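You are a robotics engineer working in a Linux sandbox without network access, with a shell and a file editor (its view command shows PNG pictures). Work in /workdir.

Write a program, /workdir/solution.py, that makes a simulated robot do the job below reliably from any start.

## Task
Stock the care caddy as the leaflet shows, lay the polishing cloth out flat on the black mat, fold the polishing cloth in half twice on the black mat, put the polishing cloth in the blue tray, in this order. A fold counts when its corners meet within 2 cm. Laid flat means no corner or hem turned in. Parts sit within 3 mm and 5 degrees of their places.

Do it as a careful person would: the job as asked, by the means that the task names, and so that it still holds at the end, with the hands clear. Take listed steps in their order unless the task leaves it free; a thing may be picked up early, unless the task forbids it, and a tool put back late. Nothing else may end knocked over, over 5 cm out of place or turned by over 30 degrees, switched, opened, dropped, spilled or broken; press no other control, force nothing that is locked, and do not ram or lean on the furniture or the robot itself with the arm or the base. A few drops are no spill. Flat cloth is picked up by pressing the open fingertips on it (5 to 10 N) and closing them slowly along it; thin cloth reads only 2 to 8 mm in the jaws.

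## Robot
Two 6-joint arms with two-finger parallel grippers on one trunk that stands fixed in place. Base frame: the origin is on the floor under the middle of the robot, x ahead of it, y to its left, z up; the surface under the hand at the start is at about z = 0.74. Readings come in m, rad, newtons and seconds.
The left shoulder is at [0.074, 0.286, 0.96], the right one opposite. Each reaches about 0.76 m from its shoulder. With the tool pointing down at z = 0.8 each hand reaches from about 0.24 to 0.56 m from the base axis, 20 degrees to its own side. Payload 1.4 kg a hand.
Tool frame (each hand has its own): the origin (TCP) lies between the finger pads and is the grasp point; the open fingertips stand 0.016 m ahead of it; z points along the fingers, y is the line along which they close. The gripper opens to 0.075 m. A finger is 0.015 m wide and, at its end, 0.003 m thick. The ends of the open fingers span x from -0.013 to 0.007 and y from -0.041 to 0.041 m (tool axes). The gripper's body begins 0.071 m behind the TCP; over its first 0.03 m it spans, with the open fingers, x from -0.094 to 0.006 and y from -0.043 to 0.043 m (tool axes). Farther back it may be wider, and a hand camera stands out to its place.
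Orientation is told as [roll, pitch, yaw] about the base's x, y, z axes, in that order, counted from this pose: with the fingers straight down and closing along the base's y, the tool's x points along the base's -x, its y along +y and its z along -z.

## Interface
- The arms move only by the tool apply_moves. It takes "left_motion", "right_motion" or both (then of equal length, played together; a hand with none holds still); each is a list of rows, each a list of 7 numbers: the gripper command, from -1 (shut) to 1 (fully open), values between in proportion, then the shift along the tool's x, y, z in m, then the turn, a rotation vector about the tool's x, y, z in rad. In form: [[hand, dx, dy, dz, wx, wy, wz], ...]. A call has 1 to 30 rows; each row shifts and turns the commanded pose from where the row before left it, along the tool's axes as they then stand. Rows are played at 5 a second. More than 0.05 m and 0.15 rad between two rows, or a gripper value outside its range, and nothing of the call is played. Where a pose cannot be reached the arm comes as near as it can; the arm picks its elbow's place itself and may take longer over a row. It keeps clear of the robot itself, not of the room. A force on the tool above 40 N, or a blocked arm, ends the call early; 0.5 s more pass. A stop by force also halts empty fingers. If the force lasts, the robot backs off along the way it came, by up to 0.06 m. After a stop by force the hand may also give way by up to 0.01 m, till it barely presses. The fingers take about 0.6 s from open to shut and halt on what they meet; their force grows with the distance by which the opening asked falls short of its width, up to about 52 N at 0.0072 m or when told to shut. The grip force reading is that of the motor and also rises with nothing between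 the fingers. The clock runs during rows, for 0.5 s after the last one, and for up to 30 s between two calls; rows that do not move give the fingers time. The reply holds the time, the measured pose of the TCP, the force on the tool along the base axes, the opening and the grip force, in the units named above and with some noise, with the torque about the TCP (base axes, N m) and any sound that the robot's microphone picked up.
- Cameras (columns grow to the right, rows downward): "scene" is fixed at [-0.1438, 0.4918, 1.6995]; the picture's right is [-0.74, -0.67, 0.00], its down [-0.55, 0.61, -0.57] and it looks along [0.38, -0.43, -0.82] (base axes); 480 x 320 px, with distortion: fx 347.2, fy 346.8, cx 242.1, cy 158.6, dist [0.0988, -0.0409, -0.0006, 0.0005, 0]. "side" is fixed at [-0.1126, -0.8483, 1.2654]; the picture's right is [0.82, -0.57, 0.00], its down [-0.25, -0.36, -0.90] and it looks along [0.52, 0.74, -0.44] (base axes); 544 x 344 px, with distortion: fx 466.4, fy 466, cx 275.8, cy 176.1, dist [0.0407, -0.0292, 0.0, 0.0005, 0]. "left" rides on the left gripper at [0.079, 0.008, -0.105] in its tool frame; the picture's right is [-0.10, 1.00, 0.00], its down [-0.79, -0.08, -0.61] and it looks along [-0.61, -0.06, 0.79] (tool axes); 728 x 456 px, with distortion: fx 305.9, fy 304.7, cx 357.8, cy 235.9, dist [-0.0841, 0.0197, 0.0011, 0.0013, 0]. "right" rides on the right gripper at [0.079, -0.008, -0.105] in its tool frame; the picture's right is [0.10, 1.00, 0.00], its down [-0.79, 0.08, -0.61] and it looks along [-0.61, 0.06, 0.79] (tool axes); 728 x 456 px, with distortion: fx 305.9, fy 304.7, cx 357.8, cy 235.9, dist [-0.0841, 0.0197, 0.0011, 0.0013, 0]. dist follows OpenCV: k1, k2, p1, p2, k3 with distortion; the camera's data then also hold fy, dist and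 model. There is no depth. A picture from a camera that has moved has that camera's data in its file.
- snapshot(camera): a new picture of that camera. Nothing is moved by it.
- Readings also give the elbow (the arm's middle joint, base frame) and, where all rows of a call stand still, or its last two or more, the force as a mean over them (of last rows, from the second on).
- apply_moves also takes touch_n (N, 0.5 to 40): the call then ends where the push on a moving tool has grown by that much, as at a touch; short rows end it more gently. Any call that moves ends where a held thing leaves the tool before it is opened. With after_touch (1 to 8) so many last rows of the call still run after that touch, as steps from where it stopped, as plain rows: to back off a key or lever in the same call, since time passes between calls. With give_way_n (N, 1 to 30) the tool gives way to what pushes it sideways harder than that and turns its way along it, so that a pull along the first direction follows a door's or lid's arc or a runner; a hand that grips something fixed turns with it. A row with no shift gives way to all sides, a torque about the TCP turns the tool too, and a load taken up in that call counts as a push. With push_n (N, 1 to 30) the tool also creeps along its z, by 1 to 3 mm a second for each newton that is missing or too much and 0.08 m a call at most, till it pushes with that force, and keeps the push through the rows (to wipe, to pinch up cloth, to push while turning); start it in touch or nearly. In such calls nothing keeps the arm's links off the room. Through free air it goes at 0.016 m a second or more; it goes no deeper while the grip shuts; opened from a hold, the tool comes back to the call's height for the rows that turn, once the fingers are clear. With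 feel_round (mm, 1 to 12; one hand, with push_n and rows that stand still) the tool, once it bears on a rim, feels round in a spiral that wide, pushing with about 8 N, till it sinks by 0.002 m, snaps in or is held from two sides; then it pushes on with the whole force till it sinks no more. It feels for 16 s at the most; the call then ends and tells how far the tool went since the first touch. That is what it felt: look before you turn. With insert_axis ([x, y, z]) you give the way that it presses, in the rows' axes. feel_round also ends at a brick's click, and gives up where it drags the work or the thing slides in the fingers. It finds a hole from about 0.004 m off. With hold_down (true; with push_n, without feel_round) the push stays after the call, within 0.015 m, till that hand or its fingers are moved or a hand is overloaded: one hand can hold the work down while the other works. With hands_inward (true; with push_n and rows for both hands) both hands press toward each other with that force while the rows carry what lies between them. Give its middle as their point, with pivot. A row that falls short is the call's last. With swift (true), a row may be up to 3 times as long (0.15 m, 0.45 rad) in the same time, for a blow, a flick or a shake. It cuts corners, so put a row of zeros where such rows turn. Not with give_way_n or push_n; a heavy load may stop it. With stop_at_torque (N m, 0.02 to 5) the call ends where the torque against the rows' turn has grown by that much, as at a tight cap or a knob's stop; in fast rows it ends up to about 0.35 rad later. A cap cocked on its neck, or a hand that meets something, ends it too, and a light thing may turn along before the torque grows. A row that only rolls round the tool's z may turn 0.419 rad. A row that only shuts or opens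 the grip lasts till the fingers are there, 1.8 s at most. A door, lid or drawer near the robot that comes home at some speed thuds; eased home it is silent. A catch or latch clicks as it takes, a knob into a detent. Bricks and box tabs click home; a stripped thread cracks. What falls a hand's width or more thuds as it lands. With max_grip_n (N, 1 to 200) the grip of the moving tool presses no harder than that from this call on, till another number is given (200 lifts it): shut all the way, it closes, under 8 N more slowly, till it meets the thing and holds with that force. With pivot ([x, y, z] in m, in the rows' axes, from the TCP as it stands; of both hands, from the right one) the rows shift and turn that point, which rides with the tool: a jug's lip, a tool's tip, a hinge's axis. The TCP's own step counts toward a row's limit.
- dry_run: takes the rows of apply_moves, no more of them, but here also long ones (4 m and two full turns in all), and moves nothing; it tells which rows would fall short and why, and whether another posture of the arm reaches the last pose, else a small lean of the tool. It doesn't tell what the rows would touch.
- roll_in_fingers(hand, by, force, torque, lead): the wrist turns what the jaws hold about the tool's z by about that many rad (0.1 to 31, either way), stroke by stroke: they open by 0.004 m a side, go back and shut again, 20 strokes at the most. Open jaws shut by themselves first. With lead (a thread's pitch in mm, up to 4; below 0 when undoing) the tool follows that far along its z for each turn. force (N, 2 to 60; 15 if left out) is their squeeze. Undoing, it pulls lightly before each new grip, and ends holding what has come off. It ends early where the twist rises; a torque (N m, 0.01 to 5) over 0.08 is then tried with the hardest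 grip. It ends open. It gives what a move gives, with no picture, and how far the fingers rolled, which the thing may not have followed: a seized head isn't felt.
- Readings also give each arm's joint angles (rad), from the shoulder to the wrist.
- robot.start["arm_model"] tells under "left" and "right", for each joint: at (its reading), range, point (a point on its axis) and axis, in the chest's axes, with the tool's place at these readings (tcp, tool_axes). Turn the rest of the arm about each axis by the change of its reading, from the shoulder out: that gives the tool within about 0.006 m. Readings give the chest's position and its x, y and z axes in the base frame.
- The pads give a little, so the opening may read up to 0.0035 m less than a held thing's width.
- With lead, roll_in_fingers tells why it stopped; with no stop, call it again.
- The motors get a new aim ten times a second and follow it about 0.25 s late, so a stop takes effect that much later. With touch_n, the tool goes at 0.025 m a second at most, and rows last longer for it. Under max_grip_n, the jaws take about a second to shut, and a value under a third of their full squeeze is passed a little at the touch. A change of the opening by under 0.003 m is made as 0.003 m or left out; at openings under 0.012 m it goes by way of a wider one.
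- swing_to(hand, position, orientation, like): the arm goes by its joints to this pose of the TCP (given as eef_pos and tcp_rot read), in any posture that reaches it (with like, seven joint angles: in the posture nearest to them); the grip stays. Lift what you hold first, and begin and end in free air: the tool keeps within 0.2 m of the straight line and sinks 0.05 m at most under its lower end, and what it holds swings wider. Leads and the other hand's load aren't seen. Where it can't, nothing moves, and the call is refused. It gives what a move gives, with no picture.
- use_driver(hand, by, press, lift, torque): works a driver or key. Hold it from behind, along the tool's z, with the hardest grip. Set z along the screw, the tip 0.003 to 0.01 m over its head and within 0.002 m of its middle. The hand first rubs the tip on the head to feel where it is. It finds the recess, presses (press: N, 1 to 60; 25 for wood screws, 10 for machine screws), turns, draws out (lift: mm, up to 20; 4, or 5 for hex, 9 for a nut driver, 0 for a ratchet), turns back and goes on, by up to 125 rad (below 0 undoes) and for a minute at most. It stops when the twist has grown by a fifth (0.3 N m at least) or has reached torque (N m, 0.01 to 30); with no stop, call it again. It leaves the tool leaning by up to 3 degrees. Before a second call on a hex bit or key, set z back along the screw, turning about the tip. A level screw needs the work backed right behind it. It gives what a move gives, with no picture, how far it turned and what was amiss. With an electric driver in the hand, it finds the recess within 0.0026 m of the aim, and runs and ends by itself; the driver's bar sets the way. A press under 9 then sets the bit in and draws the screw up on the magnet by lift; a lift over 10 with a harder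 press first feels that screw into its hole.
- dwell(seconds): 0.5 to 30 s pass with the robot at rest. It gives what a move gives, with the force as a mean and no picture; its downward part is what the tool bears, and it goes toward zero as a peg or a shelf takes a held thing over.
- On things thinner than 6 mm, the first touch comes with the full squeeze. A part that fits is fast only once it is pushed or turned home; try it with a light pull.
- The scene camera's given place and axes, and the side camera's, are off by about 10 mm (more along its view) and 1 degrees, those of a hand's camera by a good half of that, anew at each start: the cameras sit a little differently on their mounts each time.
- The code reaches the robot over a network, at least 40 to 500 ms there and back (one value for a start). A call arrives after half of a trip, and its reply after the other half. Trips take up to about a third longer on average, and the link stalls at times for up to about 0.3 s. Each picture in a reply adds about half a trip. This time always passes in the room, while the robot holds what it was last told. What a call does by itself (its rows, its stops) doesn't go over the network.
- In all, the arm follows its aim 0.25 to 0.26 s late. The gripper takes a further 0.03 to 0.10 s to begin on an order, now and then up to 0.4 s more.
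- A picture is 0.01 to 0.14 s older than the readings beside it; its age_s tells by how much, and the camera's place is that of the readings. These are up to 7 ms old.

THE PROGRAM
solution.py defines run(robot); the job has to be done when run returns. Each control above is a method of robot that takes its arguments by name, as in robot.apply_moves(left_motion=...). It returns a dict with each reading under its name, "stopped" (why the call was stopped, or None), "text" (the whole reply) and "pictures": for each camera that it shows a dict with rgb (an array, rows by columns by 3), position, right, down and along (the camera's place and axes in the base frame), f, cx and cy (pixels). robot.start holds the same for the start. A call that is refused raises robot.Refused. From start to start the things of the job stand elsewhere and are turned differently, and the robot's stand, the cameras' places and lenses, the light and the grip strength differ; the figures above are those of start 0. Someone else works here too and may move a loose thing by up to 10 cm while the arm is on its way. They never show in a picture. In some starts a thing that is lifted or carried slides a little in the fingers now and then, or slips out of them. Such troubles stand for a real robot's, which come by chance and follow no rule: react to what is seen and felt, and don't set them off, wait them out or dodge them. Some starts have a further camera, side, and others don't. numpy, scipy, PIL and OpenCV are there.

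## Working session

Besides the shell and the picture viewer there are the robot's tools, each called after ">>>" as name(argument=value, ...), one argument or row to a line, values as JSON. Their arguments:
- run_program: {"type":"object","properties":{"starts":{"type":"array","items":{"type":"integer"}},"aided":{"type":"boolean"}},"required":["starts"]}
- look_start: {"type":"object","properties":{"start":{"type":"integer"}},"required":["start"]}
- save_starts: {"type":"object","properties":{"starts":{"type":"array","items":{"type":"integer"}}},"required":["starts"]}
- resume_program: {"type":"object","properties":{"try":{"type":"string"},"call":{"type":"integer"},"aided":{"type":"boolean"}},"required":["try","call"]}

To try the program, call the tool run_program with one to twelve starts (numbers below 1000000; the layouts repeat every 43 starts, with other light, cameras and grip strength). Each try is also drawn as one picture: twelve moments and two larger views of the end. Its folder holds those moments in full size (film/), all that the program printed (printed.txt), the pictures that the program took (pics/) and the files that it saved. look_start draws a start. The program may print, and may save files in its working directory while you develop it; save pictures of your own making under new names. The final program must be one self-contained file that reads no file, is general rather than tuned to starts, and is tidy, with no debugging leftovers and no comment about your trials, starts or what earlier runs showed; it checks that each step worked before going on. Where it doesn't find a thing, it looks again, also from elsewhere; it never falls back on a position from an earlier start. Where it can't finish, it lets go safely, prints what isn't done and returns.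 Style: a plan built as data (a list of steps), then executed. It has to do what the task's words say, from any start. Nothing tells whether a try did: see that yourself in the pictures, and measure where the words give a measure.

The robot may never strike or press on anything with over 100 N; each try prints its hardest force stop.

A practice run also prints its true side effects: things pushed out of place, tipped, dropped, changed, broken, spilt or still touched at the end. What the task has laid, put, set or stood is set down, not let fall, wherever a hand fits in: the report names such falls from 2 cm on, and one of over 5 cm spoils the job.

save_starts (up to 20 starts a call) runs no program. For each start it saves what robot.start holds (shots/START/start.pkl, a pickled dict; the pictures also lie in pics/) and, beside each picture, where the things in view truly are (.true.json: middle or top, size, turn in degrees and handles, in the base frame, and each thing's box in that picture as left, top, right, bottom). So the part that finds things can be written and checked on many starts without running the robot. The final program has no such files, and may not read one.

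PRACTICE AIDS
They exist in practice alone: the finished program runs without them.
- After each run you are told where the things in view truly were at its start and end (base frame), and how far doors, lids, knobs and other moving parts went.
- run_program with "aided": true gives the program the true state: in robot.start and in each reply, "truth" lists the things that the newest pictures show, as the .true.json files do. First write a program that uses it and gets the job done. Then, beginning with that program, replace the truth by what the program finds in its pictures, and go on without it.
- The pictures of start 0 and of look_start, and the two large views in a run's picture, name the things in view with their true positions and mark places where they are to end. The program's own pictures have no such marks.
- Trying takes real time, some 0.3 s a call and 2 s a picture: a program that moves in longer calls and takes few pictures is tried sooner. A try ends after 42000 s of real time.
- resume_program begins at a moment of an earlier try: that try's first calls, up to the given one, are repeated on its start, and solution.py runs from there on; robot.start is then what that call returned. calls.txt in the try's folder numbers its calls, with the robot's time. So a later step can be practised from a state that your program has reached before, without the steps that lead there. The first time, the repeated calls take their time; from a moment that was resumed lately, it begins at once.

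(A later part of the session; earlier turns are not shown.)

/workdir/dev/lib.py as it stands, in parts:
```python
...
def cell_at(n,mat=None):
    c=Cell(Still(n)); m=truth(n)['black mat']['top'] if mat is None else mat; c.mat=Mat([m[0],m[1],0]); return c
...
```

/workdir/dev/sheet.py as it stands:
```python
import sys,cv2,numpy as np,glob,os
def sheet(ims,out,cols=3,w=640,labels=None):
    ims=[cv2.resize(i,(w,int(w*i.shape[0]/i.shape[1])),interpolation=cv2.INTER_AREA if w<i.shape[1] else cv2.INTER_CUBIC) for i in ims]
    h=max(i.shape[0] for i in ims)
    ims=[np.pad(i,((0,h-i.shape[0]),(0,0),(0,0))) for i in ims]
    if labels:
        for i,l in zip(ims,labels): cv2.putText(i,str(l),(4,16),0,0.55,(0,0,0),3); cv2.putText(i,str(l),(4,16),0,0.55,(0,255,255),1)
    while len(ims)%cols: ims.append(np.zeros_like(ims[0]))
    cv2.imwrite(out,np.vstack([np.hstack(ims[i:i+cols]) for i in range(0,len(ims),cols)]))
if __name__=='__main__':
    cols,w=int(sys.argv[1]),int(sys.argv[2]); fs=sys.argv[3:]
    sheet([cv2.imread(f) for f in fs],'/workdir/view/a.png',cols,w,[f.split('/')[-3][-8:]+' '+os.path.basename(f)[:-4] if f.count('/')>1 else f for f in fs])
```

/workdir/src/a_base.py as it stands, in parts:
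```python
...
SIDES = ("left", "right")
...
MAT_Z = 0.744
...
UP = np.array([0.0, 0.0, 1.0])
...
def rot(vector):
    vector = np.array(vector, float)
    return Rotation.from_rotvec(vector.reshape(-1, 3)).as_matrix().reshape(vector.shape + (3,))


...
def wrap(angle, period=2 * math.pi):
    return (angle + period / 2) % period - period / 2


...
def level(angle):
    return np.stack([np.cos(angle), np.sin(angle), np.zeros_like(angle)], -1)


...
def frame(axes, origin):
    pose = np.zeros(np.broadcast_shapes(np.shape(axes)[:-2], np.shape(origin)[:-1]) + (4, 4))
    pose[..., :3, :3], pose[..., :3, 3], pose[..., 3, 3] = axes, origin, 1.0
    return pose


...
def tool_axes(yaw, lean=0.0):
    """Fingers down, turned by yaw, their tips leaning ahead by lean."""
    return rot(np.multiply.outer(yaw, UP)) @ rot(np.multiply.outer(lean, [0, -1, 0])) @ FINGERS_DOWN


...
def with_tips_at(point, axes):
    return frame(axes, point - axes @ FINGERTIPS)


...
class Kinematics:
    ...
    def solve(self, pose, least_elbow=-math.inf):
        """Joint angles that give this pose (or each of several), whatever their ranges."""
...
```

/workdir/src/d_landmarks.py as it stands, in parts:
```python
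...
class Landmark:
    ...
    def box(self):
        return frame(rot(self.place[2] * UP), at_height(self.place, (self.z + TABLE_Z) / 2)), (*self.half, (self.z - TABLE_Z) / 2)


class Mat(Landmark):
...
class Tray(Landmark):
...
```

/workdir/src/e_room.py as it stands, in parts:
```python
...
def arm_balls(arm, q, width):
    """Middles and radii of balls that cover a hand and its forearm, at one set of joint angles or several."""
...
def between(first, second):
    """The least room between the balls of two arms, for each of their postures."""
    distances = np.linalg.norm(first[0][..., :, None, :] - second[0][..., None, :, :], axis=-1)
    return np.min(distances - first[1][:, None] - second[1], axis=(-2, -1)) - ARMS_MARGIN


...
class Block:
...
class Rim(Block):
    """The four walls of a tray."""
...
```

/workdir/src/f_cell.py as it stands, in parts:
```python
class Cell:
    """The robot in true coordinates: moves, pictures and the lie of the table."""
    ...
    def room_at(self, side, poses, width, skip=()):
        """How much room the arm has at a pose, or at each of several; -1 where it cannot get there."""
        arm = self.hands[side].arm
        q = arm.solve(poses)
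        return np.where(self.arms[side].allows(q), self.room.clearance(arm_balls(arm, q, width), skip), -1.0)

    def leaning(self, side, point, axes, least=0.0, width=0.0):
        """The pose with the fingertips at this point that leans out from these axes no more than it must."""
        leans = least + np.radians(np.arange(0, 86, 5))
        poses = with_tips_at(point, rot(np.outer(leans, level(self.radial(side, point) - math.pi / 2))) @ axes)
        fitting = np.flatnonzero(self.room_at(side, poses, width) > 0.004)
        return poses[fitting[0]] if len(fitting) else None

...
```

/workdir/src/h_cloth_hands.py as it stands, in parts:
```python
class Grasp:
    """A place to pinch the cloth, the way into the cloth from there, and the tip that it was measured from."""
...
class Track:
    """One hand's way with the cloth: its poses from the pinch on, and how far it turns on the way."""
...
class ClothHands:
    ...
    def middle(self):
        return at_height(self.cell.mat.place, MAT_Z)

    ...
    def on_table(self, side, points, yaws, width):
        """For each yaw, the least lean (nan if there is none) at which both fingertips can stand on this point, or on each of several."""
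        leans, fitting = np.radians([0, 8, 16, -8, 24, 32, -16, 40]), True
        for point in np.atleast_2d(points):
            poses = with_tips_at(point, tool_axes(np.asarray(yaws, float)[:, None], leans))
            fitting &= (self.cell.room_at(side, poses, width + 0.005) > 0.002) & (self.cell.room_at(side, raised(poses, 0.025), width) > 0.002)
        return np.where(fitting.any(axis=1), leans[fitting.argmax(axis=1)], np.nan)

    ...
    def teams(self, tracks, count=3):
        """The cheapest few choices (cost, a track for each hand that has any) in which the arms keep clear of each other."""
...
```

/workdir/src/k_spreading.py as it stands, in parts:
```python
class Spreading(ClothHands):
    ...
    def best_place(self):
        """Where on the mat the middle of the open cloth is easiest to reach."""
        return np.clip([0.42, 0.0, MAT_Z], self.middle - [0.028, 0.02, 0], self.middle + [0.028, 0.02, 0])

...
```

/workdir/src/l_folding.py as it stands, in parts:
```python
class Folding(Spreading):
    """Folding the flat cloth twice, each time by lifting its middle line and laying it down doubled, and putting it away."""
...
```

View /workdir/view/a.png

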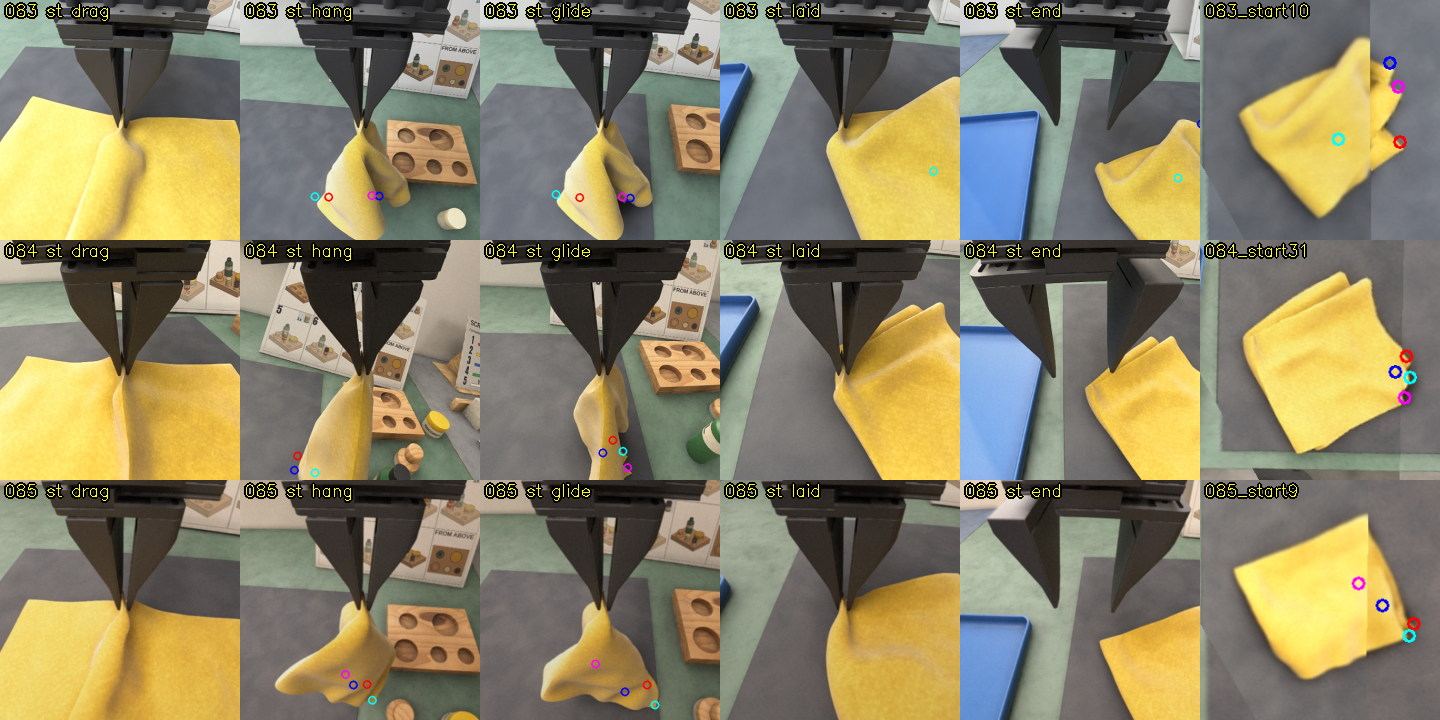

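```bash
cd /workdir && sed -n 1,45p src/e_room.py; sed -n '/^class Kinematics/,$p' src/a_base.py | grep -n "def \|\"\"\"" ; sed -n 1,30p dev/t_dry.py | cut -c1-200; cat dev/t_plan.py | head -14 | cut -c1-200; ./py - <<'EOF'
from lib import *
import json
S=set()
for f in glob.glob('shots/*/pics/*scene*.true.json')+glob.glob('shots/*/*scene*.true.json'):
    d=json.load(open(f)); d=d if isinstance(d,list) else d.get('things',d)
    for t in d:
        if t['name']=='black mat': S.add(tuple(np.round((t.get('top') or t.get('centre'))[:2],3)))
print(sorted(S))
EOF
```

```text
# Balls (x, y, z, radius; tool axes) that cover a finger from its inner face outward, and the rest of the hand.
FINGER_BALLS = np.array([[x, y, z, radius] for xs, y, z, radius in [
    ((0.004, -0.002), 0.0, 0.013, 0.003), ((0.003, -0.005, -0.012), 0.001, 0.0, 0.004),
    ((0.002, -0.010, -0.022), 0.003, -0.013, 0.005), ((-0.001, -0.017, -0.033), 0.008, -0.03, 0.008),
    ((-0.004, -0.026, -0.046), 0.012, -0.052, 0.012)] for x in xs])
HAND_BALLS = np.array([[x, y, -0.083, 0.021] for x in (-0.012, -0.044, -0.076) for y in (-0.03, 0.0, 0.03)] + [
    [-0.044, 0.0, -0.11, 0.042], [-0.044, 0.0, -0.166, 0.045], [-0.044, 0.0, -0.216, 0.05],
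    [0.03, 0.0, -0.135, 0.022], [0.085, 0.0, -0.115, 0.026]])
FINGER_BALL_COUNT = 2 * len(FINGER_BALLS)
ARMS_MARGIN = 0.025
TRUNK_X, TRUNK_Z = 0.163, 0.86


def arm_balls(arm, q, width):
    """Middles and radii of balls that cover a hand and its forearm, at one set of joint angles or several."""
    fingers = [FINGER_BALLS * [1, sign, 1, 1] + [0, sign * width / 2, 0, 0] for sign in (-1, 1)]
    balls = np.vstack(fingers + [HAND_BALLS])
    tool, points, _ = arm.chain(q)
    elbow, wrist = points[..., 2:3, :], points[..., 3:4, :]
    forearm = elbow + np.linspace(0, 1, 5)[:, None] * (wrist - elbow)
    return np.concatenate([apply(tool, balls[:, :3]), forearm], -2), np.r_[balls[:, 3], 0.06, 0.042, 0.042, 0.042, 0.04]


def between(first, second):
    """The least room between the balls of two arms, for each of their postures."""
    distances = np.linalg.norm(first[0][..., :, None, :] - second[0][..., None, :, :], axis=-1)
    return np.min(distances - first[1][:, None] - second[1], axis=(-2, -1)) - ARMS_MARGIN


def beyond(offsets):
    """Distance from a solid, given how far a point lies outside each of its faces."""
    return np.linalg.norm(np.maximum(offsets, 0), axis=-1) + np.minimum(offsets.max(axis=-1), 0)


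class Block:
    def __init__(self, pose, half):
        self.pose, self.half = pose, np.array(half, float)

    def distance(self, points):
        return beyond(np.abs(apply(inverse(self.pose), points)) - self.half)

    def corners(self):
        return apply(self.pose, self.half * [[x, y, z] for x in (-1, 1) for y in (-1, 1) for z in (-1, 1)])
2:    """One arm's joints (yaw, three pitches, yaw, roll), from the robot's own description of it."""
6:    def __init__(self, start, side):
19:    def chain(self, q):
20:        """Tool pose, and each joint's point and axis, at joint angles q."""
30:    def forward(self, q):
33:    def solve(self, pose, least_elbow=-math.inf):
34:        """Joint angles that give this pose (or each of several), whatever their ranges."""
51:    def allows(self, q, margin=0.0):
54:    def nearest(self, pose):
55:        """The pose itself, or the one at which the joints come to their ends."""
from lib import *
import re
c=cell_at(0); D=[]
for f in glob.glob('runs/051_start*/dry.pkl'): D+=pickle.load(open(f,'rb'))
B=[];A=[]
for d in D:
    m=re.search(r"\(row (\d+): ([^;]*); short by ([\d.]+) m and ([\d.]+)",d[-1])
    if d[0]=='body':
        _,s,poses,g,t=d
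        if m and int(m[1])>2 and 'body' in m[2]: B.append((s,poses[int(m[1])-2],poses[int(m[1])-1],g,float(m[3])))
    else:
        ms=[(int(a),b) for a,b in re.findall(r"\(row (\d+): ([^;]*);",d[-1])]
        if ms and min(ms)[0]>3 and 'other' in min(ms)[1]: r=min(ms)[0]; A.append({s:d[1][s][r-2] for s in SIDES})
print(len(D),len(B),len(A))
if __name__=='__main__':
  rows=[]
  for s,p,p2,g,sh in B:
    arm=c.hands[s].arm; mid,rad=arm_balls(arm,arm.solve(p),(g+1)/2*.075); dd=c.room.things['robot'].distance(mid)-rad; i=dd.argmin(); tip=tips_of(p)
    rows.append((i,dd[i]*1000,*tip*1000*[1,c.hands[s].sign,1],math.degrees(heading(p[:3,1])-math.pi/2)*c.hands[s].sign,math.degrees(math.acos(min(1,-p[2,2]))),g,*mid[i]*1000))
  rows=np.array(rows)
  for i in np.unique(rows[:,0]): r=rows[rows[:,0]==i]; print(int(i),len(r),np.percentile(r[:,1],[0,10,50,90,100]).round())
  for r in rows[np.argsort(-rows[:,1])][:30]: print(r.round().astype(int).tolist())
  v=np.array([between(*[arm_balls(c.hands[s].arm,c.hands[s].arm.solve(a[s]),.045) for s in SIDES]) for a in A]); print('arms',np.percentile(v*1000,[0,10,25,50,75,90,100]).round())
from lib import *
import time
say=lambda *a:None
Cell.can=lambda *a:True
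def setup(n,dx=0):
    c=cell_at(n); t=truth(n); m=c.mat.place; c.caddy=Caddy([m[0]+.07+dx,m[1]-.325,0]); c.room.things['leaflet']=Block(frame(rot([0,0.32,0]),[m[0]+0.29,m[1]-0.24,0.855]),(0.05,0.23,0.16))
    for s,h in c.hands.items(): c.room.things[s+' bench']=Block(frame(np.eye(3),[.5,m[1]+h.sign*.79,.72]),(.4,.2,.1))
    k=Stocking(c); k.note_caddy(c.caddy)
    if not all(p.name in t for p in PARTS): return None
    for p in PARTS: k.note(p,standing(at_height(t[p.name]['centre'],TABLE_Z)+[dx,0,0]))
    return c,k
if sys.argv[1]=='up':
  for n in range(43):
    if not setup(n): print(n,'missing'); continue
[(np.float64(0.353), np.float64(-0.12)), (np.float64(0.353), np.float64(-0.07)), (np.float64(0.353), np.float64(-0.02)), (np.float64(0.353), np.float64(0.03)), (np.float64(0.353), np.float64(0.08)), (np.float64(0.353), np.float64(0.13)), (np.float64(0.403), np.float64(-0.12)), (np.float64(0.403), np.float64(-0.07)), (np.float64(0.403), np.float64(-0.02)), (np.float64(0.403), np.float64(0.03)), (np.float64(0.403), np.float64(0.08)), (np.float64(0.453), np.float64(-0.12)), (np.float64(0.453), np.float64(-0.07)), (np.float64(0.453), np.float64(-0.02)), (np.float64(0.453), np.float64(0.03)), (np.float64(0.503), np.float64(-0.02)), (np.float64(0.503), np.float64(0.08))]
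```

```bash
cd /workdir && cat > dev/t_two.py <<'EOF'
from lib import *
c=cell_at(0); print(list(c.room.things))
def best(x,y,z,phi,D=0.107):
    out={}
    for s,h in c.hands.items():
        p=np.array([x,y,MAT_Z+z])+h.sign*D/2*level(phi); yaw=phi+(math.pi if s=='left' else 0)
        leans=np.radians([10,15,20,25,30,35,40]); P=with_tips_at(p,tool_axes(np.full(len(leans),yaw),leans))
        ok=c.room_at(s,P,0.035)>0.002; out[s]=[(l,arm_balls(h.arm,h.arm.solve(q),0.035)) for l,q,o in zip(leans,P,ok) if o]
    r=[(between(a,b),la,lb) for la,a in out['left'] for lb,b in out['right']]
    r=[(max(la,lb)+0.1*(la+lb),la,lb) for d,la,lb in r if d>0.008]
    return min(r)[1:] if r else None
for phi in (90,65,45,30):
    print('phi',phi,' y=',[-.12,-.06,0,.06,.12])
    for x in (0.24,0.28,0.32,0.36,0.40,0.44,0.48,0.52):
        print(x,' | '.join(' '.join('  -  ' if (b:=best(x,y,z,math.radians(phi))) is None else f"{math.degrees(b[0]):.0f}/{math.degrees(b[1]):.0f}" for y in (-.12,-.06,0,.06,.12)) for z in (0,0.14)))
EOF
./py dev/t_two.py
```

```text
['robot', 'left shoulder', 'right shoulder']
phi 90  y= [-0.12, -0.06, 0, 0.06, 0.12]
0.24 30/35 30/35 30/35 30/35 30/35 | 30/35 30/35 30/35 30/35 30/35
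0.28 30/35 30/35 30/35 30/35 30/35 | 30/35 30/35 30/35 30/35 30/35
0.32 30/35 30/35 30/35 30/35 30/35 | 30/35 30/35 30/35 30/35 30/35
0.36 30/35 30/35 30/35 30/35 30/35 | 30/35 30/35 30/35 30/35 30/35
0.4 30/35 30/35 30/35 30/35 30/35 | 30/35 30/35 30/35 30/35 30/35
0.44 30/35 30/35 30/35 30/35 30/35 | 30/35 30/35 30/35 30/35 30/35
0.48 30/35 30/35 30/35 30/35 30/35 | 35/30 30/35 30/35 30/35 30/35
0.52 35/30 30/35 30/35 30/35 30/35 |   -   35/30 30/35 30/35   -  
phi 65  y= [-0.12, -0.06, 0, 0.06, 0.12]
0.24   -     -     -     -     -   | 30/35 30/35 30/35 30/35 30/35
0.28 35/30 35/30 35/30 35/30 35/30 | 30/35 30/35 30/35 30/35 30/35
0.32 30/35 30/35 30/35 30/35 30/35 | 30/35 30/35 30/35 30/35 30/35
0.36 30/35 30/35 30/35 30/35 30/35 | 30/35 30/35 30/35 30/35 30/35
0.4 30/35 30/35 30/35 30/35 30/35 | 30/35 30/35 30/35 30/35 30/35
0.44 30/35 30/35 30/35 30/35 30/35 |   -   30/35 30/35 30/35 30/35
0.48   -     -   30/35 30/35 30/35 |   -     -     -     -     -  
0.52   -     -     -   25/40 30/35 |   -     -     -     -     -  
phi 45  y= [-0.12, -0.06, 0, 0.06, 0.12]
0.24   -     -     -     -     -   |   -   30/35 30/35 30/35 25/40
0.28   -     -     -     -     -   | 30/35 30/35 30/35 30/35 25/40
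0.32   -     -     -     -     -   | 30/35 30/35 30/35 30/35   -  
0.36 30/35 30/35 30/35 30/35   -   |   -   30/35 30/35 30/35   -  
0.4   -   30/35 30/35 25/40   -   |   -     -     -   25/40   -  
0.44   -     -   30/35   -     -   |   -     -     -     -     -  
0.48   -     -     -     -     -   |   -     -     -     -     -  
0.52   -     -     -     -     -   |   -     -     -     -     -  
phi 30  y= [-0.12, -0.06, 0, 0.06, 0.12]
0.24   -     -     -     -     -   | 40/25 30/35 30/35   -     -  
0.28   -     -     -     -     -   |   -   30/35 30/35   -     -  
0.32   -     -     -     -     -   |   -     -     -     -     -  
0.36   -     -     -     -     -   |   -     -     -     -     -  
0.4   -     -     -     -     -   |   -     -     -     -     -  
0.44   -     -     -     -     -   |   -     -     -     -     -  
0.48   -     -     -     -     -   |   -     -     -     -     -  
0.52   -     -     -     -     -   |   -     -     -     -     -  
```

```bash
cd /workdir && cat > dev/t_turn.py <<'EOF'
from lib import *
Cell.can=lambda *a:True
LAY=[(0.19,0.185),(0.185,0.135),(0.17,0.115),(0.12,0.1),(0.065,0.06),(0.03,0.025),(0.008,0.012),(0,0.004)]
def setup(m):
    c=cell_at(0); c.mat=Mat(np.array([*m,0.0])); T=c.room.things
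    T['leaflet']=Block(frame(rot([0,0.32,0]),[m[0]+0.27,m[1]-0.24,0.87]),(0.05,0.23,0.15))
    T['caddy']=Block(frame(np.eye(3),[m[0]+.07,m[1]-.325,0.79]),(0.09,0.065,0.05))
    T['tray']=Rim(*Tray(np.array([m[0]-0.06,m[1]+0.33,0])).box())
    return Folding(c)
def tracks(h,side,far,theta,way,shift):
    cell=h.cell; sign=h.hands[side].sign; turn=-h.hands[far].sign*theta; ahead=way*level(turn)
    point=h.best_place()+[0,sign*0.125,0]
    half=0.1415*abs(math.sin(turn))+0.071*abs(math.cos(turn))
    mid=np.array([max(h.middle[0]-0.177+half,0.40),np.clip(shift*h.hands[far].sign,h.middle[1]-0.06,h.middle[1]+0.06),MAT_Z])
    end=mid+0.06*ahead; arm=lambda t: sign*0.129*level(t+math.pi/2)
    top=end-LAY[0][0]*ahead
    st=[(point+r*UP,0.0) for r in (0.07,0.13)]+[(h.best_place()+s*(top-h.best_place())+arm(s*turn)+0.185*UP,s) for s in (0,0.33,0.66)]+[(end-b*ahead+arm(turn)+r*UP,1.0) for b,r in LAY]
    out=[]
    for flip in (0,1):
      for askew in (0,0.2,-0.2,0.4,-0.4):
        yaw=sign*(math.pi/2)*(1 if flip else -1)+askew; lean=h.on_table(side,point,[yaw],0.045)[0]
        if not np.isfinite(lean): continue
        for least in (0,0.15):
            P=[with_tips_at(point,tool_axes(yaw,max(lean,least)))]
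            for p,s in st:
                P.append(cell.leaning(side,p,tool_axes(yaw+s*turn,least),width=0.01))
                if P[-1] is None: break
            else: out.append(Track(side,Grasp(point,ahead),3*abs(askew)+max(math.acos(min(1,-q[2,2])) for q in P)*0.5+3*abs(P[-1][2,1]),P)); out[-1].tag=f"f{flip}a{askew}"
    return out
for m in [(0.353,-0.12),(0.353,-0.02),(0.453,-0.12),(0.453,-0.02),(0.503,-0.02),(0.503,0.08)]:
    h=setup(m); R=[]
    for far in SIDES:
      for theta in (65,85):
        for way in (1,-1):
          for shift in (0,0.08):
            t=h.teams({s:tracks(h,s,far,math.radians(theta),way,shift) for s in SIDES},1)
            if t: R.append((round(t[0][0],2),far[0],theta,way,shift,*[k.tag for k in t[0][1]]))
    print(m,*[' '.join(map(str,r))+' |' for r in sorted(R)[:7]],flush=True)
EOF
time ./py dev/t_turn.py
```

```text
(0.353, -0.12) 1.47 l 65 1 0 f0a0.2 f0a0 | 1.47 l 65 1 0.08 f0a0.2 f0a0 | 1.69 r 65 1 0 f0a0 f1a0.4 | 2.14 l 65 -1 0 f0a0.2 f0a0.4 | 2.14 l 65 -1 0.08 f0a0.2 f0a0.4 | 2.46 r 65 1 0.08 f0a0 f1a0.4 | 3.04 r 65 -1 0 f0a-0.4 f1a0.4 |
(0.353, -0.02) 0.83 l 65 1 0.08 f1a0 f0a0 | 0.86 l 65 1 0 f1a0 f0a0 | 2.66 l 65 -1 0.08 f0a0.4 f0a0.4 | 3.24 r 65 -1 0 f0a-0.4 f1a0.4 | 4.09 r 65 1 0 f0a0 f0a-0.4 |
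(0.453, -0.12) 0.98 l 65 -1 0 f0a0.2 f0a0 | 0.98 l 65 -1 0.08 f0a0.2 f0a0 | 1.02 r 65 -1 0 f0a-0.2 f1a0 | 1.02 r 65 -1 0.08 f0a-0.2 f1a0 | 1.07 r 65 1 0 f0a0 f1a0 | 2.06 l 65 1 0 f1a-0.2 f0a0 | 2.06 l 65 1 0.08 f1a-0.2 f0a0 |
(0.453, -0.02) 1.02 l 65 -1 0.08 f1a0 f0a0.2 | 1.02 r 65 -1 0.08 f0a-0.2 f1a0 | 1.05 l 65 1 0.08 f1a0 f0a0 | 1.26 l 65 -1 0 f1a0 f0a0.2 | 1.26 r 65 -1 0 f0a-0.2 f1a0 | 1.77 l 65 1 0 f1a-0.2 f0a0 | 1.77 r 65 1 0 f0a0 f1a0.2 |
(0.503, -0.02) 1.34 r 65 -1 0.08 f0a0 f1a0.2 | 1.54 l 65 -1 0.08 f1a-0.2 f0a0 | 1.59 l 65 -1 0 f1a-0.2 f0a0 | 1.59 r 65 -1 0 f0a0 f1a0.2 | 1.9 l 65 1 0.08 f1a-0.2 f0a0 | 2.01 r 65 1 0.08 f0a0 f1a0.4 | 2.12 l 65 1 0 f1a-0.2 f0a0 |
(0.503, 0.08) 1.37 l 65 -1 0.08 f1a-0.2 f0a0 | 1.59 l 65 -1 0 f1a-0.2 f0a0 | 1.65 r 65 -1 0 f0a0 f1a0.2 | 1.65 r 65 -1 0.08 f0a0 f1a0.2 | 1.95 r 85 -1 0 f0a0 f1a0.4 | 1.95 r 85 -1 0.08 f0a0 f1a0.4 | 2.01 l 65 1 0.08 f1a-0.4 f0a0 |
real	0m44.649s
user	0m42.668s
sys	0m1.715s
```

```bash
cd /workdir && cat > dev/t_two2.py <<'EOF'
from lib import *
c=cell_at(0); L,R=c.hands['left'],c.hands['right']
def best(x,y,z,phi,D=0.107):
    """left hand far (A), right hand near (B)"""
    pb=np.array([x,y,MAT_Z+z])-D/2*level(phi); pa=pb+D*level(phi)
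    leans=np.radians([20,25,30,35,40]); P=with_tips_at(pb,tool_axes(np.full(len(leans),phi),leans))
    ok=c.room_at('right',P,0.03)>0.002
    if not ok.any(): return None
    B=arm_balls(R.arm,R.arm.solve(P[ok]),0.03); res=[]
    for yaw in np.radians(np.arange(-150,100,15))+phi%math.radians(15):
        for least in (0,0.2,0.4):
            q=c.leaning('left',pa,tool_axes(yaw,least),width=0.004)
            if q is None: continue
            d=between(arm_balls(L.arm,L.arm.solve(q),0.004),B)
            if d.max()>0.006: res.append((abs(wrap(yaw-phi,math.pi)),math.degrees(yaw),math.degrees(leans[ok][np.argmax(d>0.006)])))
    return min(res)[1:] if res else None
for phi in (0,25,45):
    print('phi',phi,' y=',[-.12,-.06,0,.06,.12,.18],'A yaw/B lean at z=0 | z=.14')
    for x in (0.32,0.36,0.40,0.44,0.48):
        print(x,' | '.join(' '.join('   -   ' if (b:=best(x,y,z,math.radians(phi))) is None else f"{b[0]:4.0f}/{b[1]:.0f}" for y in (-.12,-.06,0,.06,.12,.18)) for z in (0,0.14)),flush=True)
EOF
time ./py dev/t_two2.py
```

```text
phi 0  y= [-0.12, -0.06, 0, 0.06, 0.12, 0.18] A yaw/B lean at z=0 | z=.14
0.32    -       -       -       -       -       -    |  -60/40   60/40   60/35   60/35   60/35   60/40
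0.36    -       -       -       -       -       -    |  -60/40  -60/40   60/35   60/35   60/35 -105/40
0.4    -     -60/35   60/35   60/35   60/35   60/35 |  -60/40  -60/40  -60/35   60/40  -60/40    -   
0.44  -60/40  -60/40   60/35   60/35   60/35   60/35 |    -     -60/40  -60/40  -60/40    -       -   
0.48    -     -60/40  -60/40  -60/40   60/40   60/40 |    -       -     -60/40   75/40    -       -   
phi 25  y= [-0.12, -0.06, 0, 0.06, 0.12, 0.18] A yaw/B lean at z=0 | z=.14
0.32    -       -       -       -       -       -    |  -35/35  -35/35  -35/35  -35/35  -35/35  -35/35
0.36    -       -       -       -       -       -    |  -20/35  -35/35  -35/35  -35/35  -35/35  -35/35
0.4  -20/40  -35/35  -35/35  -35/35  -35/35  -35/35 |  -20/35  -35/35  -35/35  -35/35  -35/35  -35/35
0.44  -20/40  -35/35  -35/35  -35/35  -35/35  -35/35 |   -5/40  -20/40  -35/40  -35/35  -35/35  -35/35
0.48  -20/35  -20/40  -35/40  -35/35  -35/35  -35/35 |   -5/40  -20/40  -35/40  -35/40  -35/35  -35/35
phi 45  y= [-0.12, -0.06, 0, 0.06, 0.12, 0.18] A yaw/B lean at z=0 | z=.14
0.32    -       -       -       -       -       -    | -135/40 -135/40 -135/40 -135/40  -15/35  -15/35
0.36 -135/40 -135/40 -135/40 -135/40  -15/35  -15/35 | -135/40 -135/40 -135/40 -135/40  -15/35  -15/35
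0.4 -135/40 -135/40 -135/40 -135/40  -15/35  -15/35 | -135/40 -135/40 -135/40 -135/40  -15/35  -15/35
0.44 -135/40 -135/40 -135/40 -135/40  -15/35  -15/35 | -135/40 -135/40 -135/40 -135/40  -15/35  -15/35
0.48 -135/40 -135/40 -135/40  -15/35  -15/35  -15/35 | -135/40    0/30    0/35 -135/20  -15/35  -15/35
real	0m12.308s
user	0m11.898s
sys	0m0.412s
```

```bash
cd /workdir; ls; wc -l src/*; cat dev/mk.sh; cat dev/resume.txt | tail -20
```

```text
__pycache__
bak_src_052
bak_src_054
bak_src_055
bak_src_063
dev
pics
py
runs
shots
solution.py
src
src_old
start0
view
   170 src/a_base.py
   187 src/b_motion.py
   202 src/c_view.py
   213 src/d_landmarks.py
   106 src/e_calibration.py
    87 src/e_room.py
   242 src/f_cell.py
   143 src/g_cloth_sight.py
   250 src/h_cloth_hands.py
   153 src/i_part_sight.py
   425 src/j_stocking.py
   272 src/k_spreading.py
   164 src/l_folding.py
    73 src/m_plan.py
  2687 total
#!/bin/bash
cd /workdir; cat src/*.py "$@" > solution.py; python3 -m py_compile solution.py && wc -l solution.py; date
067 055_start10 83 look();f1(h,45,6,-6,False,LEVEL=0);look('F')
068 055_start10 83 look();f1(h,33,6,-6)
069 055_start10 83 look();f1(h,53,6,-6)
070 055_start10 83 look();f1(h,68,6,-6)
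071 055_start10 102 look('F');f2(h);look('G')
072 055_start10 102 look('F');f2(h,s1=40,pre=False,W2=60,F2=7);look('G')
073 055_start9 158 look('F');f2(h);look('G')
074 055_start31 168 look('F');f2(h);look('G')
075 055_start10 102 look('F');f3(h)
076 055_start9 158 look('F');f3(h)
077 055_start31 168 look('F');f3(h)
078 055_start10 102 look('F');f4(h)
079 055_start31 168 look('F');f4(h,drag=45)
080 055_start10 102 look('F');f5(h)
081 055_start31 168 look('F');f5(h,drag=40,e=7)
082 055_start10 102 look('F');f5(h,stops=(112,76))
083 055_start10 102 look('F');f6(h);look('G')
084 055_start31 168 look('F');f6(h,drag=30,e=7);look('G')
085 055_start9 158 look('F');f6(h);look('G')
```

```bash
cd /workdir; cat src/l_folding.py src/m_plan.py
```

```text
class Folding(Spreading):
    """Folding the flat cloth twice, each time by lifting its middle line and laying it down doubled, and putting it away."""

    # The way of the fingers as they lay a doubled cloth down, as (distance before the end, height).
    FIRST_LAYING = [(0.21, 0.185), (0.205, 0.135), (0.19, 0.115), (0.13, 0.105), (0.07, 0.06), (0.03, 0.025), (0.008, 0.012), (0, 0.004)]
    SECOND_LAYING = [(0.195, 0.15), (0.19, 0.105), (0.175, 0.09), (0.13, 0.075), (0.085, 0.045), (0.06, 0.025), (0.008, 0.016), (0, 0.008)]

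    HEMS, HEM_WIDTH = {"left": [2, 3], "right": [0, 1]}, 0.045

    def is_halved(self):
        quad = self.quad
        return self.on_mat() and quad.fill > 0.95 and 0.135 < quad.box.min() < 0.156 and 0.275 < quad.size[1] < 0.3

    def is_bundle(self):
        """Whether the cloth has about the shape that two folds give it."""
        return 0.015 < self.seen.area < 0.024 and self.quad.fill > 0.78 and self.quad.box.max() < 0.18

    def is_quartered(self):
        return self.is_bundle() and self.on_mat() and self.quad.fill > 0.92 and self.quad.box.max() < 0.153

    def in_tray_axes(self, points):
        return apply(inverse(level_frame(self.cell.tray.place)), points)[..., :2]

    def is_over_tray(self):
        return self.is_bundle() and np.abs(self.in_tray_axes(self.seen.middle)).max() < 0.07

    def is_in_tray(self):
        return self.is_bundle() and np.abs(self.in_tray_axes(self.seen.outline)).max() < Tray.half[0] + 0.003

    def hem_middle(self, side):
        """The middle of the hem on this hand's side, from a close picture."""
        quad, ends = self.quad, self.HEMS[side]
        cloth = self.close_up(side, quad.middle, 0.24)
        tips = [self.tip_in(cloth, quad.corners[i], -quad.inwards[i]) for i in ends]
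        meetings = [cloth.corner(tip, quad.inwards[i]) for tip, i in zip(tips, ends)]
        corners = np.array([tip if meeting is None else meeting for tip, meeting in zip(tips, meetings)])
        say('   hem', side, I(corners - quad.corners[ends]), I(np.array(tips) - corners), I(apart(*corners)))
        across = np.cross(UP, unit(corners[1] - corners[0]))
        beside = cloth.outline[np.linalg.norm(cloth.outline - corners.mean(axis=0), axis=1) < 0.03] - corners.mean(axis=0)
        return corners.mean(axis=0) + (np.median(beside @ across) if len(beside) else 0.0) * across

    def hem_tracks(self, side, point):
        """Tracks on which a hand lifts the cloth by this point of a side hem, and lays it down square to the robot."""
        quad, sign = self.quad, self.hands[side].sign
        end = np.array([max(self.middle[0], 0.42), self.best_place()[1] + sign * (apart(point, quad.middle) + 0.004), MAT_Z])
        stations = [(point + rise * UP, quad.yaw) for rise in (0.0, 0.07, 0.13, 0.185)] + [(end + [-back, 0, rise], 0.0) for back, rise in self.FIRST_LAYING]
        tracks = [Track(side, Grasp(point, -level(quad.yaw)), 3 * askew + abs(lean - 0.15),
                        [with_tips_at(spot, tool_axes(yaw - sign * (math.pi / 2 - askew), lean)) for spot, yaw in stations], -quad.yaw)
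                  for askew in (0.0, 0.2, 0.4) for lean in (0.15, 0.27, 0.0)]
        return [track for track in tracks if self.cell.room_at(side, np.array(track.poses), 0.01).min() > 0.002]

    def fold_once(self):
        """Both hands lift the cloth by the middles of its side hems, and lay it down with the fold away from the robot."""
        hems = {side: self.quad.corners[self.HEMS[side]].mean(axis=0) for side in SIDES}
        team = self.pick(self.teams({side: self.hem_tracks(side, at_height(hems[side] + 0.017 * unit(self.quad.middle - hems[side]), MAT_Z))
                                     for side in SIDES}, 8))
        self.hover({track.side: track.poses[0] for track in team}, self.HEM_WIDTH, 0.11)
        for track in team:
            off = (self.hem_middle(track.side) - hems[track.side]) * [1, 1, 0]
            track.poses = [shifted(pose, off) for pose in track.poses]
        if len(self.pinch({track.side: track.poses[0] for track in team}, self.HEM_WIDTH, lift=0.03)) < 2:
            raise Hindered("the cloth did not come up in the fingers")
        tent(self)
        self.carry({track.side: track.poses[1:] for track in team})
        self.let_go({track.side: track.inward() for track in team}, wipe=0.025)

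    def across_strip(self, side, depth):
        """From a close picture, the point on the halved cloth's middle line this far in from its open edge, and that line."""
        cloth = self.close_up(side, self.quad.middle, 0.24)
        corners = np.array([self.tip_in(cloth, self.quad.middle, -self.quad.inwards[i], 0.2) for i in (0, 3)])
        say('   strip', I(corners - self.quad.corners[[0, 3]]), I(apart(*corners)))
        ahead = np.cross(unit(corners[1] - corners[0]), UP)
        edge = cloth.outline[np.abs((cloth.outline - corners.mean(axis=0)) @ np.cross(UP, ahead)) < 0.03]
        return at_height(corners.mean(axis=0) + (np.min((edge - corners.mean(axis=0)) @ ahead) + depth) * ahead, MAT_Z), ahead

    def second_fold(self, sides, point, ahead, width):
        """The track on which one of these hands lifts the halved cloth by this point and lays it down doubled."""
        end = np.array([point[0], self.middle[1] + 0.1, MAT_Z])
        stations = [(point + rise * UP, 0.0) for rise in (0.06, 0.11, 0.15)] + [(end + [0, -back, rise], 1.0) for back, rise in self.SECOND_LAYING]
        teams = []
        for side in sides:
            options = [option for option in self.options(side, point, heading(ahead), width) if abs(wrap(option[1] - heading(ahead), math.pi)) < 0.01]
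            teams += self.teams({side: [self.track(side, Grasp(point, -np.cross(UP, ahead)), option, stations, -heading(ahead)) for option in options]})
        return self.pick(teams, width)[0]

    def fold_again(self):
        """One hand raises a ridge of both layers across the middle, takes that, and lays the cloth down with the fold to the left."""
        cell, quad = self.cell, self.quad
        depth = quad.size[0] - 0.012
        track = self.second_fold(SIDES, at_height(quad.middle, MAT_Z), level(quad.yaw), 0.05)
        side = track.side
        lookout = shifted(track.poses[0], -0.045 * level(quad.yaw))
        self.hover({side: lookout}, OPEN_WIDTH, 0.12)
        point, ahead = self.across_strip(side, depth)
        lean = self.on_table(side, point, [heading(ahead)], OPEN_WIDTH)[0]
        if not np.isfinite(lean):
            raise Hindered("the hand cannot get at the fold")
        pose = with_tips_at(point, tool_axes(heading(ahead), lean))
        cell.move({side: cell.above(side, pose, 0.04)})
        if not self.pinch({side: pose}, OPEN_WIDTH):
            raise Hindered("the cloth did not come up in the fingers")
        cell.move({side: raised(pose, 0.02)}, persist=True)
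        cell.set_grips({side: grip_for(0.04)}, 3)
        cell.move({side: [cell.above(side, pose, 0.1), cell.above(side, lookout, 0.12)]}, {side: grip_for(0.05)}, rest=1)
        track = self.second_fold([side], *self.across_strip(side, 0.07), 0.05)
        cell.move({side: cell.above(side, track.poses[0], 0.06)})
        if not self.pinch({side: track.poses[0]}, 0.05, 3.0, 0.03):
            raise Hindered("the cloth did not come up in the fingers")
        say('  jaw', self.hands[side].width)
        self.carry({side: track.poses[1:]})
        self.let_go({side: track.inward()}, wipe=0.025)

    def square_up(self, width=0.07):
        """Closes the fingers part way on the stack of corners from both sides, which pushes the layers into line."""
        corner, inward = self.quad.corners[0], self.quad.inwards[0]
        cell, point = self.cell, at_height(corner + 0.017 * inward, MAT_Z)
        teams = [team for side in SIDES for team in self.teams(
            {side: [self.track(side, Grasp(point, inward), option, []) for option in self.options(side, point, heading(inward), width)
                    if abs(wrap(option[1] - heading(inward), math.pi)) < 0.3]})]
        track, = self.pick(teams, width)
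        self.hover({track.side: track.poses[0]}, width)
        tip = self.tip_in(self.close_up(track.side, corner), corner, -inward)
        self.press({track.side: shifted(track.poses[0], (tip - corner) * [1, 1, 0] - 0.003 * inward)}, 6.0)
        cell.set_grips({track.side: grip_for(0.016)}, round(width / 0.009))
        cell.set_grips({track.side: grip_for(0.045)}, 3)
        self.lift_off([track.side])

    def find_tray(self):
        view = self.cell.look_at("left", self.cell.tray.place, 0.04, 0.26)
        self.cell.tray = self.cell.find(Tray, "left", [view], ndimage.binary_dilation(view.cached(clothiness) > 0.7, iterations=4))
        return view

    def find_in_tray(self):
        view = self.find_tray()
        self.seen = self.look_round(at_height(self.cell.tray.place, MAT_Z), [view])
        if self.seen.area < 0.006 or not self.seen.free.all():
            return self.find()
        self.quad = Quad(self.seen)

    def centre_in_tray(self):
        middle = at_height(self.cell.tray.place, MAT_Z)
        off = (self.seen.middle - middle) * [1, 1, 0]
        self.drag(["left"], self.seen.middle - 0.035 * unit(off), -off)

    def put_away(self):
        """The left hand takes the folded cloth by the corner where both folds meet, and draws it over the rim into the tray."""
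        cell, side, quad = self.cell, "left", self.quad
        self.find_tray()
        corner, outward = quad.corners[2], -quad.inwards[2]
        grasp, way = Grasp(at_height(corner - 0.026 * outward, MAT_Z), -outward), level(wrap(cell.tray.place[2], math.pi / 2) + math.pi / 4)
        end = at_height(cell.tray.place, MAT_Z) + 0.073 * way + 0.012 * np.cross(UP, way)
        stations = [(grasp.point + share * (end - 0.09 * way - grasp.point) + rise * UP, share)
                    for share, rise in ((0.15, 0.05), (0.6, 0.055), (1.0, 0.055))]
        stations += [(end - back * way + rise * UP, 1.0) for back, rise in ((0.04, 0.04), (0.005, 0.025), (0.0, 0.008))]
        track, = self.pick(self.teams({side: [self.track(side, grasp, option, stations, wrap(heading(way) - heading(outward)))
                                              for option in self.options(side, grasp.point, heading(outward), 0.06)[:8]]}), 0.03)
        self.hover({side: track.poses[0]}, 0.06)
        tip = self.tip_in(self.close_up(side, corner), corner, outward)
        if not self.pinch({side: shifted(track.poses[0], (tip + 0.004 * outward - corner) * [1, 1, 0])}, 0.06, 6.0, 0.025):
            raise Hindered("the cloth did not come up in the fingers")
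        self.carry({side: track.poses[1:]})
        self.let_go({side: np.zeros(3)}, 0.03)


def always():
    return True


@dataclasses.dataclass
class Step:
    """A step of the job. Each try does the first of its actions whose condition holds, and then looks."""

    name: str
    actions: list
    done: Callable
    tries: int
    look: Callable = always
    put_down: Callable = always
    fall_back: "Step" = None


def make_plan(cell):
    stocking, cloth = Stocking(cell), Folding(cell)
    flat = Step("lay the polishing cloth out flat on the black mat", [(always, cloth.spread)],
                cloth.is_flat, 32, cloth.find, cloth.put_down)
    return [
        Step("find the black mat, the care caddy and the blue tray", [(always, cell.survey)], lambda: cell.caddy is not None, 2),
        *[Step(f"stand the {part.name} in its hole in the care caddy", [(always, partial(stocking.stock, part))],
               partial(stocking.has_stocked, part), 9, put_down=stocking.put_down) for part in PARTS],
        Step("find the polishing cloth", [(always, cloth.find)], lambda: cloth.quad is not None, 2),
        flat,
        Step("fold the polishing cloth in half", [(cloth.is_flat, cloth.fold_once)],
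             cloth.is_halved, 2, cloth.find, cloth.put_down, flat),
        Step("fold the polishing cloth in half again", [(cloth.is_halved, cloth.fold_again), (cloth.is_bundle, cloth.square_up)],
             cloth.is_quartered, 4, cloth.find, cloth.put_down, flat),
        Step("put the polishing cloth in the blue tray", [(cloth.is_over_tray, cloth.centre_in_tray), (cloth.is_bundle, cloth.put_away)],
             cloth.is_in_tray, 4, cloth.find_in_tray, cloth.put_down, flat),
        Step("draw the hands clear", [(always, cell.withdraw)], cell.is_withdrawn, 2),
    ]


def carry_out(step, mishaps):
    """Tries a step till it is seen to be done; true if it is."""
    for _ in range(step.tries):
        action = next((action for applies, action in step.actions if applies()), None)
        if step.done() or action is None:
            break
        begin(step)
        try:
            action()
        except mishaps as mishap:
            print(f"{step.name}: {mishap}"); say('MISHAP', mishap, short_trace() if not isinstance(mishap, Trouble) else '')
            step.put_down()
        tag('over'); step.look(); after(step)
    return step.done()


def run(robot):
    cell = Cell(robot)
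    plan, mishaps = make_plan(cell), (Trouble, robot.Refused, ValueError, IndexError)
    index, fresh_starts = first_step(plan), 4
    try:
        while index < len(plan):
            step = plan[index]
            if carry_out(step, mishaps):
                index += 1
            elif step.fall_back and fresh_starts:
                index, fresh_starts = plan.index(step.fall_back), fresh_starts - 1; say('FALL BACK')
            else:
                raise Trouble("a step could not be finished")
    except mishaps as mishap:
        print(f"Stopped, since {mishap}. Not done: " + "; ".join(step.name for step in plan[index:-1])); say('STOPPED', mishap, short_trace())
        with contextlib.suppress(*mishaps):
            plan[index].put_down()
            cell.withdraw()
```

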